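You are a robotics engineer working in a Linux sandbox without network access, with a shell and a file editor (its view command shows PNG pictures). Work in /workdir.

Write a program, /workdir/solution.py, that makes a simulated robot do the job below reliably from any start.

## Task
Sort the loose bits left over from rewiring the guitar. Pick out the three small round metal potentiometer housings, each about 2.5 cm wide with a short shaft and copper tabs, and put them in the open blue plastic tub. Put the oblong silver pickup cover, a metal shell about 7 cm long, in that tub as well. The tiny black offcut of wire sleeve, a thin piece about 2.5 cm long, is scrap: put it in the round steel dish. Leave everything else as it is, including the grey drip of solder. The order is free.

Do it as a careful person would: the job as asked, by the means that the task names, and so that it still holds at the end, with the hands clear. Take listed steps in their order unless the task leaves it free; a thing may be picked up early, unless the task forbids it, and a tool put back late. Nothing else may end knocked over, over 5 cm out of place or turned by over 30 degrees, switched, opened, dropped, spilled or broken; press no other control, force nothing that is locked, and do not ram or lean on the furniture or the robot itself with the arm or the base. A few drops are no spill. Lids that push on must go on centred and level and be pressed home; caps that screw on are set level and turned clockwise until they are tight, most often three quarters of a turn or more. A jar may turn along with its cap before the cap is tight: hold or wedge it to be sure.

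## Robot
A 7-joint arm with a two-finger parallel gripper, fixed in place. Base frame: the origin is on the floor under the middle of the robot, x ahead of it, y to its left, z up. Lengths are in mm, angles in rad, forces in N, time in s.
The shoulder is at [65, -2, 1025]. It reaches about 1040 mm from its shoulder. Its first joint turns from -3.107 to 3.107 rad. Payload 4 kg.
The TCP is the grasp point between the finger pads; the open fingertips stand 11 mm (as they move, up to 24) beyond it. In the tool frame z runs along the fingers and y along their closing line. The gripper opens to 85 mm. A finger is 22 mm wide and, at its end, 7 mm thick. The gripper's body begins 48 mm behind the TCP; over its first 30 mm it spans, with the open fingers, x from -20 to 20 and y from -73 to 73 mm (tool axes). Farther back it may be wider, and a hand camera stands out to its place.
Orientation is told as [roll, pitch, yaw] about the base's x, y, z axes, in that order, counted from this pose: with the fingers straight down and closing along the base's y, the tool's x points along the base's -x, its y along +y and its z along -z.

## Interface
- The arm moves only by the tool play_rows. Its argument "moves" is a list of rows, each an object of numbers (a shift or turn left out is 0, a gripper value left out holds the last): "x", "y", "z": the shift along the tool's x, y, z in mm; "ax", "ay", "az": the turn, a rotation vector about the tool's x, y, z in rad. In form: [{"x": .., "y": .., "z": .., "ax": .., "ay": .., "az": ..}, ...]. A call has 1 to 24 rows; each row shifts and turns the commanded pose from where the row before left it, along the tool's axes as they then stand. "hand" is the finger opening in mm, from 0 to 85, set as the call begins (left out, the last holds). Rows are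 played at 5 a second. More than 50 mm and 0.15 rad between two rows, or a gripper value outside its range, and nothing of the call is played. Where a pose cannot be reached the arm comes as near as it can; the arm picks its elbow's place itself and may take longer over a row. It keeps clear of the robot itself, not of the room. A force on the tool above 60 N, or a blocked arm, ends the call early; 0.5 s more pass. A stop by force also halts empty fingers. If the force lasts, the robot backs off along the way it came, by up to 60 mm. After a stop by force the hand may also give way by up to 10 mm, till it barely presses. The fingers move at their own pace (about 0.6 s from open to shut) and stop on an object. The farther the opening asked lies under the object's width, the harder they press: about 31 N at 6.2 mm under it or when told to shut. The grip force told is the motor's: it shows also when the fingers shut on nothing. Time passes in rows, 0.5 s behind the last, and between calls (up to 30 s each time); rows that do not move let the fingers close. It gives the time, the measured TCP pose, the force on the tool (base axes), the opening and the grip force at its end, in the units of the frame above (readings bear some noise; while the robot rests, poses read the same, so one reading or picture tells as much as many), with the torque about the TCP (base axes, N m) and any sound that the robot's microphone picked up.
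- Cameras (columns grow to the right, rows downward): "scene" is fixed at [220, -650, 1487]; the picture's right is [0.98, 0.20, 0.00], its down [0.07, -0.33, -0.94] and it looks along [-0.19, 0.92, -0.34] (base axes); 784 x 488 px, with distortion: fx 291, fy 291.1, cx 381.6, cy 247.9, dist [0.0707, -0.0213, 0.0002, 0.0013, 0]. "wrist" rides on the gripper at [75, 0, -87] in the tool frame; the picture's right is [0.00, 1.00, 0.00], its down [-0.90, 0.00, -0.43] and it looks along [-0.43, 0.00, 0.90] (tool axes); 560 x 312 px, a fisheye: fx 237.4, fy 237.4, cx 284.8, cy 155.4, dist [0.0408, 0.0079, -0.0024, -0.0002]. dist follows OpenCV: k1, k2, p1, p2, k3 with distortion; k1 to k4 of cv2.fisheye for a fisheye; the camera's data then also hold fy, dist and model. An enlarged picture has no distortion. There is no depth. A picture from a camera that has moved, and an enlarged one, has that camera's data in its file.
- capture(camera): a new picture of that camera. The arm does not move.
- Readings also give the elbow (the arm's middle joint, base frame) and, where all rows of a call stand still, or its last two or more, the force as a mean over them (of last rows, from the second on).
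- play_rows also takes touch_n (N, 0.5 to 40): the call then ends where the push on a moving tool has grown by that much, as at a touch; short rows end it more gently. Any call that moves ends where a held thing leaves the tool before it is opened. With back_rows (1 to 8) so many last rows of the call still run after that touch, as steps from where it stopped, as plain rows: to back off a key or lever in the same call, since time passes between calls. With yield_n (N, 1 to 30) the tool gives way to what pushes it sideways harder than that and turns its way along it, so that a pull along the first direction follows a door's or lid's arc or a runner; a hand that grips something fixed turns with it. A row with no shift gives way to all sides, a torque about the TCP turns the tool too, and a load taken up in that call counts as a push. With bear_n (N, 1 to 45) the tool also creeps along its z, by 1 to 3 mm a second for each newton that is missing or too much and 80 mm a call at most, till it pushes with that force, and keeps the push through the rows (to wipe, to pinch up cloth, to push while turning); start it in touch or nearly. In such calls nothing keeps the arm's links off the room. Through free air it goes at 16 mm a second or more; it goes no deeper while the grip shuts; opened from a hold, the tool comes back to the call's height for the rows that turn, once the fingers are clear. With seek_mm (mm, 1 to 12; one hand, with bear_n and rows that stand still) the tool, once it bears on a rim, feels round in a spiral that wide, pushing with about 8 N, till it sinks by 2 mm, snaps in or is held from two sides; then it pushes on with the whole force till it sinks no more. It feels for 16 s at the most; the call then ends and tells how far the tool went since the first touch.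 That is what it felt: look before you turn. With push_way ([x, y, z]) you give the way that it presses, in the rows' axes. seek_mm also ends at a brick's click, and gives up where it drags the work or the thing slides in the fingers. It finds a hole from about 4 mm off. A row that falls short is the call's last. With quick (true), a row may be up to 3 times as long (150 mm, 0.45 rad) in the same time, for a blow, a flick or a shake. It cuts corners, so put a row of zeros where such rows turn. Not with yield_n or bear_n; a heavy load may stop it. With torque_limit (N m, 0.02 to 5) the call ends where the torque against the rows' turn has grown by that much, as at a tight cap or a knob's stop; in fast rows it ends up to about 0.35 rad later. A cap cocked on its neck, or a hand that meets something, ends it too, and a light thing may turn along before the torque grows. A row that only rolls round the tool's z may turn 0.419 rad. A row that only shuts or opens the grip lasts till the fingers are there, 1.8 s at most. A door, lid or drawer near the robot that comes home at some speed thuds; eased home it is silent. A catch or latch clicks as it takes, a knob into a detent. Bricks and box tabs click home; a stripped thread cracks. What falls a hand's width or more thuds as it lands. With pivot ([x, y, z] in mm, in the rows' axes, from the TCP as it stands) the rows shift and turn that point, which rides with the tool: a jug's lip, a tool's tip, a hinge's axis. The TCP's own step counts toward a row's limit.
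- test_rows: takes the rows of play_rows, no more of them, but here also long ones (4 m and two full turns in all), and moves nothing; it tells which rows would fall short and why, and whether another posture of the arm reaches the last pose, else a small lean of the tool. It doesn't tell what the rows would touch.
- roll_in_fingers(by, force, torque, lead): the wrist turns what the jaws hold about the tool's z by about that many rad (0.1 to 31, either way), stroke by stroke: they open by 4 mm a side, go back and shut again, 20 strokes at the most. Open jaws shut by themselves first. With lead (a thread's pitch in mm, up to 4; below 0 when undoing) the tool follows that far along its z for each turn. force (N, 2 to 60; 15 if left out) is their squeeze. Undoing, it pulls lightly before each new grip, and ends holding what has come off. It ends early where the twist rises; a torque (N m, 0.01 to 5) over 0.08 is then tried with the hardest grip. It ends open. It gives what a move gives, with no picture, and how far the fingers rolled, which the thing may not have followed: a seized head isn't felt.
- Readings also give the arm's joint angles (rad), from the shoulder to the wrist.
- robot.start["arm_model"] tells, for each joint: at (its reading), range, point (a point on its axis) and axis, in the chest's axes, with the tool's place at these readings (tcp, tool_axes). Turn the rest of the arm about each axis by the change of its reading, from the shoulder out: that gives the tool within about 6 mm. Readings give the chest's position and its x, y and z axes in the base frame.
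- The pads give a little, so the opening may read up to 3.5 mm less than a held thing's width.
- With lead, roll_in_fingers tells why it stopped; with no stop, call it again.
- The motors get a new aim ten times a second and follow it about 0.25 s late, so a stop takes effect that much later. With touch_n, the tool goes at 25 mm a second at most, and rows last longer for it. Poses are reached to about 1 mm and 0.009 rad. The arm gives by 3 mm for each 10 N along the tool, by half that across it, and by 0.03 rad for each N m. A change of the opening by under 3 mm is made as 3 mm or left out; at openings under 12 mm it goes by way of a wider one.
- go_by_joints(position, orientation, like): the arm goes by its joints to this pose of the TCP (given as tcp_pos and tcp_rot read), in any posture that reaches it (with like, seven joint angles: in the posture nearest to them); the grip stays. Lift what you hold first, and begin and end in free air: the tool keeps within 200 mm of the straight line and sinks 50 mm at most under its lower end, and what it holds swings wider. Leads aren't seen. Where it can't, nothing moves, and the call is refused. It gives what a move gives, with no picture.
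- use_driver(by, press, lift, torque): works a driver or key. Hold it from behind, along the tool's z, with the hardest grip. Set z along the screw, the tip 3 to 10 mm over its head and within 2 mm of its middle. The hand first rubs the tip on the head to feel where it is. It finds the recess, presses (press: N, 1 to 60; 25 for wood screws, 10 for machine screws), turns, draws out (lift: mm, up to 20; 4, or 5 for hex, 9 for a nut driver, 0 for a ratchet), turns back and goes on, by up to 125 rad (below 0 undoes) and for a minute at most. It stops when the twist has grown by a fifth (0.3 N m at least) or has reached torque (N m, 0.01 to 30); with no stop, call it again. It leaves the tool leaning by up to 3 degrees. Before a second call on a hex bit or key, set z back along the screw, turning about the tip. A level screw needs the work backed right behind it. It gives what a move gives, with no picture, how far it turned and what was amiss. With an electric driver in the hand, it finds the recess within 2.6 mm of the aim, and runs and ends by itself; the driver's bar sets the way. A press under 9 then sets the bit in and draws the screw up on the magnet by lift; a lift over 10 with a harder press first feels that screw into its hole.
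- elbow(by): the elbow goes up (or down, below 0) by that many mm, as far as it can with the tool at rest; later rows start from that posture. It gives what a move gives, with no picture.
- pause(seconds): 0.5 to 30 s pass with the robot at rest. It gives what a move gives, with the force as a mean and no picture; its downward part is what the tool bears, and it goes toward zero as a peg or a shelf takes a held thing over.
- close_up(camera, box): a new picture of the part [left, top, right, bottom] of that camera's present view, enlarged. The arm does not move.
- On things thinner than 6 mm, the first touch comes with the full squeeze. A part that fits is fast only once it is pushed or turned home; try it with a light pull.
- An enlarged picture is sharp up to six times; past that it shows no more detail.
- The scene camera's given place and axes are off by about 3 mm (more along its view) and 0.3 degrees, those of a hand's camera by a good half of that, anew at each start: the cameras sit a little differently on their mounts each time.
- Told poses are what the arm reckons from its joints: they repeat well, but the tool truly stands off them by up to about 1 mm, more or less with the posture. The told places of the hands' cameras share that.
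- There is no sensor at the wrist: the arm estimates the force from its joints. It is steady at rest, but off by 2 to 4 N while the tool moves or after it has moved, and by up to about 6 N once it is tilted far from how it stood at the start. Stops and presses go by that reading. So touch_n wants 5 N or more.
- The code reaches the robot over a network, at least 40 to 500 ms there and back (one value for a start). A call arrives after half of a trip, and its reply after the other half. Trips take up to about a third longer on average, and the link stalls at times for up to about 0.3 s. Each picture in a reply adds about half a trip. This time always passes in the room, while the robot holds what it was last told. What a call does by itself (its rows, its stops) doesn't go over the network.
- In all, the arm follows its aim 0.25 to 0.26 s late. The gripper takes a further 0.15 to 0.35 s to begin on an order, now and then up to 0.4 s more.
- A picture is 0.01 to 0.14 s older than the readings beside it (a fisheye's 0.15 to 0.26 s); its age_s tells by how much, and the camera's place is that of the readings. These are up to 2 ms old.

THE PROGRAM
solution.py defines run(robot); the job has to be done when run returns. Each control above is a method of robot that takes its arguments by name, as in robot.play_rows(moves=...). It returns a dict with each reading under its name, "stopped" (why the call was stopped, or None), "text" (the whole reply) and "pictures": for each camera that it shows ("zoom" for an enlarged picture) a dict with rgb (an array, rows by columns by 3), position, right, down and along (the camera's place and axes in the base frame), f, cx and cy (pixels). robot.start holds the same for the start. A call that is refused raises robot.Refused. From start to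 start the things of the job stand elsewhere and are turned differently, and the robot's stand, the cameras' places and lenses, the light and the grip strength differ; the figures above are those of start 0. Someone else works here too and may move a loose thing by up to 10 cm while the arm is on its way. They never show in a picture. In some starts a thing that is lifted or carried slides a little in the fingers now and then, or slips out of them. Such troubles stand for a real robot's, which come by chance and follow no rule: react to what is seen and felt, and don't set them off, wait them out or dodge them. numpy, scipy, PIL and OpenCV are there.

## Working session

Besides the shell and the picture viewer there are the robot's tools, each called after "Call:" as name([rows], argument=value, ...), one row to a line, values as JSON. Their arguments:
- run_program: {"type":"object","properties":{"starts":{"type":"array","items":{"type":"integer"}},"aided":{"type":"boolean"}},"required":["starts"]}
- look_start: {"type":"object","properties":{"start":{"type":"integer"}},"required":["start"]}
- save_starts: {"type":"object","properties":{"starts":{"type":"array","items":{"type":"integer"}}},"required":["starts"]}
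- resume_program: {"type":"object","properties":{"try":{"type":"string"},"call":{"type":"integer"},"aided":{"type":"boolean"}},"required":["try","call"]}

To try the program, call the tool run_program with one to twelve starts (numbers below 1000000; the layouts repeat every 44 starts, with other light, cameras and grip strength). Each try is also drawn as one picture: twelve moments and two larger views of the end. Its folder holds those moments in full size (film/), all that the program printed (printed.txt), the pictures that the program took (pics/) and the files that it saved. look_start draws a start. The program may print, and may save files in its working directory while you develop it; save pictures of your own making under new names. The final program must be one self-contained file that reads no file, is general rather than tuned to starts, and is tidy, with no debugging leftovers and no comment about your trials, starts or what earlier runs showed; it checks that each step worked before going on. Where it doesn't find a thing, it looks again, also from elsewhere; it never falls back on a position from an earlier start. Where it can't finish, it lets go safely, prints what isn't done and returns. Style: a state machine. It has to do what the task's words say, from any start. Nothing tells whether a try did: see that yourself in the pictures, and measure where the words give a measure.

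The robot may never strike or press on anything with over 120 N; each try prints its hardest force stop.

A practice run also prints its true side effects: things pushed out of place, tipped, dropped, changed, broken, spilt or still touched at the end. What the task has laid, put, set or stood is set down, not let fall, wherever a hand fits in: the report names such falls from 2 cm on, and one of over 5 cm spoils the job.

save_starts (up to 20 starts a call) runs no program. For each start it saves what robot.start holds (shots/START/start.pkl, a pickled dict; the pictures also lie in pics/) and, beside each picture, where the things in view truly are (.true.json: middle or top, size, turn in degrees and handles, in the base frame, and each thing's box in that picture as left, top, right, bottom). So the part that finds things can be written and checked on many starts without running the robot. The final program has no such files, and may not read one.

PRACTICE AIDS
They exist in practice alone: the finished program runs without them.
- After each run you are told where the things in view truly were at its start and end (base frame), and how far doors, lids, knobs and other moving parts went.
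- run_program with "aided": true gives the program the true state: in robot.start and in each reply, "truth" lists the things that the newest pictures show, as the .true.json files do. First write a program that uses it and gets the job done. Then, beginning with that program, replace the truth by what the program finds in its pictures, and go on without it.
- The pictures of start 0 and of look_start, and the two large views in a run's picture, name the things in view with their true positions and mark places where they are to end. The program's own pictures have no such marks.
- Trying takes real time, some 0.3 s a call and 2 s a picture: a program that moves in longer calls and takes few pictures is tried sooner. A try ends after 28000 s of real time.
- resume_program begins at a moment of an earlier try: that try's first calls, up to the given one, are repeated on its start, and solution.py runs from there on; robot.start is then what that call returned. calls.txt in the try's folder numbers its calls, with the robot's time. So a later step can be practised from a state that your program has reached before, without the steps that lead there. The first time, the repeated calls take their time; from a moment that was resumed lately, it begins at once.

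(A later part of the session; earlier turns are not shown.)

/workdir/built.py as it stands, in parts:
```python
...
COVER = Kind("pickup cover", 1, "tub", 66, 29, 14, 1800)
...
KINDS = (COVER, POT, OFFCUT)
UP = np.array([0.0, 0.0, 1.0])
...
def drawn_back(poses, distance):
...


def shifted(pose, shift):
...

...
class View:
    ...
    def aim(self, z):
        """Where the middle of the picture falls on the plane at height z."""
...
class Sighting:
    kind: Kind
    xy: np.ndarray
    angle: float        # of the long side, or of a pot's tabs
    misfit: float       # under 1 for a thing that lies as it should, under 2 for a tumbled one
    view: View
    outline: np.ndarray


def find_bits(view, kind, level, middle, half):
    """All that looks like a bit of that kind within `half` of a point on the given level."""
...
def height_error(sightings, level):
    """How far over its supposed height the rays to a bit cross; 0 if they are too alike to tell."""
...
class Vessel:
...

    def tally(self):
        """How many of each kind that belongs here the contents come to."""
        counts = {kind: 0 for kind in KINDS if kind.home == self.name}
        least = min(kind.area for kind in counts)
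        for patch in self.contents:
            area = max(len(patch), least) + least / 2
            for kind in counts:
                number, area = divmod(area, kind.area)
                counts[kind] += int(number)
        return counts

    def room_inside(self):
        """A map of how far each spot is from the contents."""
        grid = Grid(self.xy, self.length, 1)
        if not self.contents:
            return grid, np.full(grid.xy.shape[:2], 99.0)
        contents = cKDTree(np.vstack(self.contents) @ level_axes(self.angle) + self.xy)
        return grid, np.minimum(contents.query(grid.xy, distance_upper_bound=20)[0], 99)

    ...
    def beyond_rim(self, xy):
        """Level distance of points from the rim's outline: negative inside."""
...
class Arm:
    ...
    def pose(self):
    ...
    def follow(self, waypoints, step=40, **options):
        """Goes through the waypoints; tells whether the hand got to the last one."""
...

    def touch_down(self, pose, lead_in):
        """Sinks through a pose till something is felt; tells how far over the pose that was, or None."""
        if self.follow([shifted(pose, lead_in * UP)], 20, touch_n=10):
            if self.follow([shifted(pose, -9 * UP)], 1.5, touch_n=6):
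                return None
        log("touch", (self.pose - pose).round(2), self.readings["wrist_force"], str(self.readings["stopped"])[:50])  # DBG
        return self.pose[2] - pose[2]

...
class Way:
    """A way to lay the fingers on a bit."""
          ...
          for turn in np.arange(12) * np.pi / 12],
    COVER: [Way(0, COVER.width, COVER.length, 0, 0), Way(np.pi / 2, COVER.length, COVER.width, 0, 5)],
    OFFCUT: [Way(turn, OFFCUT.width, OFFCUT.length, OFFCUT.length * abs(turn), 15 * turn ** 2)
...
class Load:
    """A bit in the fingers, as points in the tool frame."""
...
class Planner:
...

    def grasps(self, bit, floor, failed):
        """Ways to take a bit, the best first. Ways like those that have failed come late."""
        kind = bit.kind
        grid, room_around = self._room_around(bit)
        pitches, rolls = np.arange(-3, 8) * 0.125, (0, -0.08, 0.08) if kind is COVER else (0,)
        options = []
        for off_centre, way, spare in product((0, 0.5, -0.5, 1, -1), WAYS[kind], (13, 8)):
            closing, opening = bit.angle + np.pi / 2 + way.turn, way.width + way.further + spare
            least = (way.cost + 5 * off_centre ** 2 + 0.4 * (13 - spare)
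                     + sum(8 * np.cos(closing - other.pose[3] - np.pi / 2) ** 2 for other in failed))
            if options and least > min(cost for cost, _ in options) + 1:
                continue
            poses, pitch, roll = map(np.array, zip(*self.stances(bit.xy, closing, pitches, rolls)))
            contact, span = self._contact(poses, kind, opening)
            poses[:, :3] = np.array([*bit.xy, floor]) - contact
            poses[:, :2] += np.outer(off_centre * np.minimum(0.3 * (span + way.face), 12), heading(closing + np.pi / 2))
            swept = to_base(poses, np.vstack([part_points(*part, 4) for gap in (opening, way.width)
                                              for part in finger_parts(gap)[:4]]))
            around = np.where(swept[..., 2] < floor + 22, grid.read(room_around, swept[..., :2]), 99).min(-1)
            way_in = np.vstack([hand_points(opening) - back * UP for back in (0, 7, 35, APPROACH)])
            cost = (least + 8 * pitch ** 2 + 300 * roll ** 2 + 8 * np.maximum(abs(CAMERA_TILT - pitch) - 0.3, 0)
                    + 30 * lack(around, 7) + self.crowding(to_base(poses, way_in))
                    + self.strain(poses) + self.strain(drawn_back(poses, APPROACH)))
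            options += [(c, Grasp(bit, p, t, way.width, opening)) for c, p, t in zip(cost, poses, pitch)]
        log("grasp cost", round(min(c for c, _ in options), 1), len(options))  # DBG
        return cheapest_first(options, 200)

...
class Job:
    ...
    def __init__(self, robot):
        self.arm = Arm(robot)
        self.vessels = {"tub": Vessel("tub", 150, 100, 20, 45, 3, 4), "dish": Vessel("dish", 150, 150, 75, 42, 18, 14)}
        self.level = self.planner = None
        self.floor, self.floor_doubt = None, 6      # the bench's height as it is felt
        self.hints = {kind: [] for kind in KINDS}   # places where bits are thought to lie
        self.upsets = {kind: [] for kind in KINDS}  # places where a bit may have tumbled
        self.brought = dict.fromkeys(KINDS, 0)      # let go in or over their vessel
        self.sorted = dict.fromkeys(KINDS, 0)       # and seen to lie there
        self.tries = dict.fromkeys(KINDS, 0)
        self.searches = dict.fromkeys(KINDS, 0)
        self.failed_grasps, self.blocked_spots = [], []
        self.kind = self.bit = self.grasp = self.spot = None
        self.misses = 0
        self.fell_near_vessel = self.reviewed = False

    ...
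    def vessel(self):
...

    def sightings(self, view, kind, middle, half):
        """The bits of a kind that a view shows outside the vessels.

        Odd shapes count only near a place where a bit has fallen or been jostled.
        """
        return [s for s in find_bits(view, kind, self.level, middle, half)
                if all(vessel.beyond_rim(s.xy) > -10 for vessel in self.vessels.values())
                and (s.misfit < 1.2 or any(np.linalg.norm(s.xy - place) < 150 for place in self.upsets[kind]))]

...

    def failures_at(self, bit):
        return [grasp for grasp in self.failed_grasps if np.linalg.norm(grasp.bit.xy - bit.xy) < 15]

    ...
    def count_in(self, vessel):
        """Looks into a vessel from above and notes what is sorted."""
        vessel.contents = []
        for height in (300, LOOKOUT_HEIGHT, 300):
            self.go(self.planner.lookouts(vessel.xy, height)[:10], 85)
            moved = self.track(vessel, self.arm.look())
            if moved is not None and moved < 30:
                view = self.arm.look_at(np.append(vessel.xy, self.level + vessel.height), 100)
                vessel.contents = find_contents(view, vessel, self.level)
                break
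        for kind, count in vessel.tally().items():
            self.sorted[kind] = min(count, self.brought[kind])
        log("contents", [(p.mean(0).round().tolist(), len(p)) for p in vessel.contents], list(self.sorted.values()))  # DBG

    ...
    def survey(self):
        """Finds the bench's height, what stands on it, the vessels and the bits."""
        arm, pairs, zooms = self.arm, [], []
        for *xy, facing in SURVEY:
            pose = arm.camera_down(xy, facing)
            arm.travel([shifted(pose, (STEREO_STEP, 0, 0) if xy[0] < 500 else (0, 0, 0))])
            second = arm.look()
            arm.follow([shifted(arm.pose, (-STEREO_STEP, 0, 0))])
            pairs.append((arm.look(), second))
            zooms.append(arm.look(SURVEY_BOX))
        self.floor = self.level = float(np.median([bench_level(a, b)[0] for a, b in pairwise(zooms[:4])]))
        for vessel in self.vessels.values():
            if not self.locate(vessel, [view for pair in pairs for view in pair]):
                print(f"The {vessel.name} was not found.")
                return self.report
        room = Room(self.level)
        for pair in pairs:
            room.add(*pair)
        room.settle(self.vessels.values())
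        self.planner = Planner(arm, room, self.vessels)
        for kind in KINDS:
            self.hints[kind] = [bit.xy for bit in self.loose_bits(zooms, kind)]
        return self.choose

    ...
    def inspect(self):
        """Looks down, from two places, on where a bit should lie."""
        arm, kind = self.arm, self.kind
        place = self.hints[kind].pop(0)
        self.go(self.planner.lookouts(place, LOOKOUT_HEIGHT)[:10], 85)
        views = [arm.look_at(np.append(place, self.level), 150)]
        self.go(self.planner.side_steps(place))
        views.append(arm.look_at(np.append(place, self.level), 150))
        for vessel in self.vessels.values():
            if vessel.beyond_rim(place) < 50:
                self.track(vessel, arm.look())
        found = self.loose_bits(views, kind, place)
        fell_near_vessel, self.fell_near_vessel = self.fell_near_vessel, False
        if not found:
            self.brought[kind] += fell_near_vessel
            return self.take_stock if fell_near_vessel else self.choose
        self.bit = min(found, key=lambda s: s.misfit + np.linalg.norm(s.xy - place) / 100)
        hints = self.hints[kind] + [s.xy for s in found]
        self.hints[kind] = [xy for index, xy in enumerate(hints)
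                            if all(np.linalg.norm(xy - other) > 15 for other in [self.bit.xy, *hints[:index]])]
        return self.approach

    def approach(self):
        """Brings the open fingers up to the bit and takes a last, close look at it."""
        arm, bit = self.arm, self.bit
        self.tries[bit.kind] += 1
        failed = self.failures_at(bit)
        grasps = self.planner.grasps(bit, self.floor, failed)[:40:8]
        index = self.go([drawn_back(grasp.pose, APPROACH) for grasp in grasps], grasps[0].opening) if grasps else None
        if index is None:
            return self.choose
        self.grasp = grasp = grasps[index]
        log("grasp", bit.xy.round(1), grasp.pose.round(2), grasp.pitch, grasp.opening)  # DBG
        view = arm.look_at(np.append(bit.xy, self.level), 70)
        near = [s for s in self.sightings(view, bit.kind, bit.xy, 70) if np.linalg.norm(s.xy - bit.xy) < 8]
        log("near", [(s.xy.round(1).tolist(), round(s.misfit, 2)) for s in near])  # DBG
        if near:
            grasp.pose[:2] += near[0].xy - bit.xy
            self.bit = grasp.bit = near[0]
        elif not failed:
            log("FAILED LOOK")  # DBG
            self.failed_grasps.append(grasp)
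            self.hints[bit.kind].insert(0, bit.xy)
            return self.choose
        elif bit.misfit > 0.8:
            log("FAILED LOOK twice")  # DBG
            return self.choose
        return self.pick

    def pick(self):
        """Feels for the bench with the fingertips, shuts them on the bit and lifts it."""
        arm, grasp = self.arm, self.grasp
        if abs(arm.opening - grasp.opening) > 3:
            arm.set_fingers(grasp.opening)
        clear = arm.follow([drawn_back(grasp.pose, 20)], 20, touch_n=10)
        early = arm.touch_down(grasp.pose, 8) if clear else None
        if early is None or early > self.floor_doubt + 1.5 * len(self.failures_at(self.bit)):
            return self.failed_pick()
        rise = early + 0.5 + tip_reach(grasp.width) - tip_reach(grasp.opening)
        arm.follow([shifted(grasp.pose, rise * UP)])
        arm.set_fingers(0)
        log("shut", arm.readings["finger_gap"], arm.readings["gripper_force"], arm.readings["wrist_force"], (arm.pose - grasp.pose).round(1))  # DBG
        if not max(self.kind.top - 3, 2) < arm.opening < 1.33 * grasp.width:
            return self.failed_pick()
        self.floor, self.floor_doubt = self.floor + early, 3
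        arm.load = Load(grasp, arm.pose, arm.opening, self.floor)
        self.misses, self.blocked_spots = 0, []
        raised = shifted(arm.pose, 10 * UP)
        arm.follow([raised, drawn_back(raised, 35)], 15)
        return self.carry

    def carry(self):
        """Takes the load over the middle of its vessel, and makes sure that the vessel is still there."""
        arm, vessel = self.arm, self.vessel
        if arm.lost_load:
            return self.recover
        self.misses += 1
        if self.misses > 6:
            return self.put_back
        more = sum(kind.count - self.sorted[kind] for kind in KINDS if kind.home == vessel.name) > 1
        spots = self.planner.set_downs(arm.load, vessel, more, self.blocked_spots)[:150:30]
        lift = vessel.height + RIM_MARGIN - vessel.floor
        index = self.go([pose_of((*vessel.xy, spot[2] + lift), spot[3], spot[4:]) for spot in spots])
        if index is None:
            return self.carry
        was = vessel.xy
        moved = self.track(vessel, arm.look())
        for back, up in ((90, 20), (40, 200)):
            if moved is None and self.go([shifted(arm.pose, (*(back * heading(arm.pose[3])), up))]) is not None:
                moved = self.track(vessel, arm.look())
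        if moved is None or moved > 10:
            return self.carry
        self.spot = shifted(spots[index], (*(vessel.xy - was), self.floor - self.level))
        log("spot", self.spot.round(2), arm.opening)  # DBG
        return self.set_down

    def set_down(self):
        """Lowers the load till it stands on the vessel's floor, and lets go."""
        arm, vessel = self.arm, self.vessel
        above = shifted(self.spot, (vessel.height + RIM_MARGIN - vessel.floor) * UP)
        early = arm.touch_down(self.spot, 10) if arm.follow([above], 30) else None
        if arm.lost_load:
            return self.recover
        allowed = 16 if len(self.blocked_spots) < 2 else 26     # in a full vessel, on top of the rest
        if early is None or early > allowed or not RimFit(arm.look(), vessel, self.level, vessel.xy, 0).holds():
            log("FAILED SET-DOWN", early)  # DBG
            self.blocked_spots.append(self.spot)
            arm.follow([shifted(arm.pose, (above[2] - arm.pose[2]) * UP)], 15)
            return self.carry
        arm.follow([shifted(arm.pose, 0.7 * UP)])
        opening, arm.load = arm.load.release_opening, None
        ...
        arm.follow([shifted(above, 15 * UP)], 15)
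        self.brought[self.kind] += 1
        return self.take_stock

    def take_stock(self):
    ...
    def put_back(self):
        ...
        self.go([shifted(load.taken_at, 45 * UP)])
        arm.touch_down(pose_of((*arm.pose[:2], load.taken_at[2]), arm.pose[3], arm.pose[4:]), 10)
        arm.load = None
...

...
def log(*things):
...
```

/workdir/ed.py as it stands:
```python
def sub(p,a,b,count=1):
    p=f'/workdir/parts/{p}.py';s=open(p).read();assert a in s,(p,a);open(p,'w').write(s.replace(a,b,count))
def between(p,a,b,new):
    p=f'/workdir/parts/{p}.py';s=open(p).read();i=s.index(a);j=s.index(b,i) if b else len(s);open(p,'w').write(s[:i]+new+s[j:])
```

```bash
cd /workdir && cat > e3.py <<'EOF'
from ed import *
sub('50_plan','Way(np.pi / 2, COVER.length, COVER.width, 0, 5)','Way(np.pi / 2, COVER.length, COVER.width, 0, 25)')
sub('50_plan','def grasps(self, bit, floor, failed):','def grasps(self, bit, failed):')
sub('50_plan','np.array([*bit.xy, floor]) - contact','np.array([*bit.xy, self.level]) - contact')
sub('50_plan','swept[..., 2] < floor + 22','swept[..., 2] < self.level + 22')
between('30_find','    def tally','    def room_inside','''    def tally(self, brought):
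        """How many of the bits that were brought here the contents come to."""
        counts = {kind: 0 for kind in KINDS if kind.home == self.name}
        least = min(kind.area for kind in counts)
        for patch in self.contents:
            area = max(len(patch), least) + least / 2
            for kind in counts:
                number = min(int(area // kind.area), brought[kind] - counts[kind])
                counts[kind] += number
                area -= number * kind.area
        return counts

''')
sub('40_arm','''    def touch_down(self, pose, lead_in):
        """Sinks through a pose till something is felt; tells how far over the pose that was, or None."""
        if self.follow([shifted(pose, lead_in * UP)], 20, touch_n=10):
            if self.follow([shifted(pose, -9 * UP)], 1.5, touch_n=6):
''','''    def touch_down(self, pose, doubt):
        """Sinks through a pose till something is felt; tells how far over the pose that was, or None."""
        if self.follow([shifted(pose, (doubt + 4) * UP)], 20, touch_n=10):
            if self.follow([shifted(pose, -(doubt + 8) * UP)], 1.5, touch_n=6):
                log("NO TOUCH")  # DBG
''')
sub('60_job','''        self.floor, self.floor_doubt = None, 6      # the bench's height as it is felt
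''','''        self.level_doubt = 11                       # till the bench has been felt
''')
sub('60_job','''        self.sorted = dict''','''        self.stacked = dict.fromkeys(KINDS, 0)      # of these, set on top of others
        self.sorted = dict''')
sub('60_job','self.floor = self.level = float','self.level = float')
sub('60_job','self.planner.grasps(bit, self.floor, failed)','self.planner.grasps(bit, failed)')
sub('60_job','''        clear = arm.follow([drawn_back(grasp.pose, 20)], 20, touch_n=10)
        early = arm.touch_down(grasp.pose, 8) if clear else None
        if early is None or early > self.floor_doubt''','''        clear = arm.follow([drawn_back(grasp.pose, 25)], 20, touch_n=10)
        early = arm.touch_down(grasp.pose, self.level_doubt) if clear else None
        if early is None or early > self.level_doubt''')
sub('60_job','''        self.floor, self.floor_doubt = self.floor + early, 3
        arm.load = Load(grasp, arm.pose, arm.opening, self.floor)''','''        self.level = self.planner.level = self.level + (early if self.level_doubt > 3 else early / 2)
        self.level_doubt = 3
        arm.load = Load(grasp, arm.pose, arm.opening, grasp_floor)''')
sub('60_job','''        self.level = self.planner.level = self.level + (early if self.level_doubt > 3 else early / 2)
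        self.level_doubt = 3
        arm.load = Load(grasp, arm.pose, arm.opening, grasp_floor)''','''        self.level = self.planner.level = self.level + early
        self.level_doubt = 3
        arm.load = Load(grasp, arm.pose, arm.opening, self.level)''')
sub('60_job','(*(vessel.xy - was), self.floor - self.level))','(*(vessel.xy - was), 0))')
sub('60_job','arm.touch_down(self.spot, 10)','arm.touch_down(self.spot, 6)')
sub('60_job','arm.pose[3], arm.pose[4:]), 10)','arm.pose[3], arm.pose[4:]), 6)')
sub('60_job','''        self.brought[self.kind] += 1
        return self.take_stock''','''        self.brought[self.kind] += 1
        self.stacked[self.kind] += bool(early > 7 and vessel.contents)
        return self.take_stock''')
sub('60_job','''        for kind, count in vessel.tally().items():
            self.sorted[kind] = min(count, self.brought[kind])''','''        for kind, count in vessel.tally(self.brought).items():
            self.sorted[kind] = min(count + self.stacked[kind], self.brought[kind])''')
between('60_job','    def sightings','    def failures_at','''    def upset_near(self, bit):
        return any(np.linalg.norm(bit.xy - place) < 150 for place in self.upsets[bit.kind])

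    def sightings(self, view, kind, middle, half):
        """The bits of a kind that a view shows outside the vessels; odd shapes only where one may have tumbled."""
        return [bit for bit in find_bits(view, kind, self.level, middle, half)
                if all(vessel.beyond_rim(bit.xy) > -10 for vessel in self.vessels.values())
                and (bit.misfit < 1.2 or self.upset_near(bit))]

    def loose_bits(self, views, kind, middle=None):
        """The bits that the views show lying on the bench and not mounted on something, the surest first."""
        found, groups = [], []
        for view in views:
            found += self.sightings(view, kind, *((view.aim(self.level), 300) if middle is None else (middle, 150)))
        for bit in sorted(found, key=lambda bit: bit.misfit):
            group = next((group for group in groups if np.linalg.norm(group[0].xy - bit.xy) < 12), None)
            if group:
                group.append(bit)
                group[0].confirmed = True
            else:
                groups.append([bit])
        groups.sort(key=lambda group: -sum(2 - bit.misfit for bit in group))
        log("seen", kind.name[:6], [(g[0].xy.round(1).tolist(), [round(s.misfit, 1) for s in g], round(height_error(g, self.level))) for g in groups])  # DBG
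        return [group[0] for group in groups if len(self.failures_at(group[0])) < 6
                and height_error(group, self.level) < self.level_doubt + (14 if self.upset_near(group[0]) else 6)]

''')
sub('60_job','found = self.loose_bits(views, kind, place)','''found = [bit for bit in self.loose_bits(views, kind, place)
                 if bit.confirmed or bit.misfit < 0.4 or self.upset_near(bit)]''')
sub('60_job','elif bit.misfit > 0.8:','elif bit.misfit > 0.8 or not bit.confirmed:')
sub('30_find','''    outline: np.ndarray
''','''    outline: np.ndarray
    confirmed: bool = False     # by a second view
''')
EOF
python3 e3.py && python3 -c "import dev" && cp built.py solution.py && grep -n "floor" built.py | cut -c1-160
```

```text
376:    floor: float
481:    seen, warm, light = view.lay(grid, level + vessel.floor + 8, view.warm, view.light)
750:    def __init__(self, grasp, pose, opening, floor):
760:        points = np.vstack([np.column_stack([outline, np.full(len(outline), floor + z)]) for z in (0, self.kind.top)])
881:        """Poses that stand the load on the vessel's floor and leave room for what is to come, the best first."""
896:        floor, now = self.level + vessel.floor, self.arm.pose
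909:                places = np.column_stack([spots, np.full(len(spots), floor)])[worth] - [*carried.mean(0)[:2], lowest]
1223:        lift = vessel.height + RIM_MARGIN - vessel.floor
1239:        """Lowers the load till it stands on the vessel's floor, and lets go."""
1241:        above = shifted(self.spot, (vessel.height + RIM_MARGIN - vessel.floor) * UP)
```

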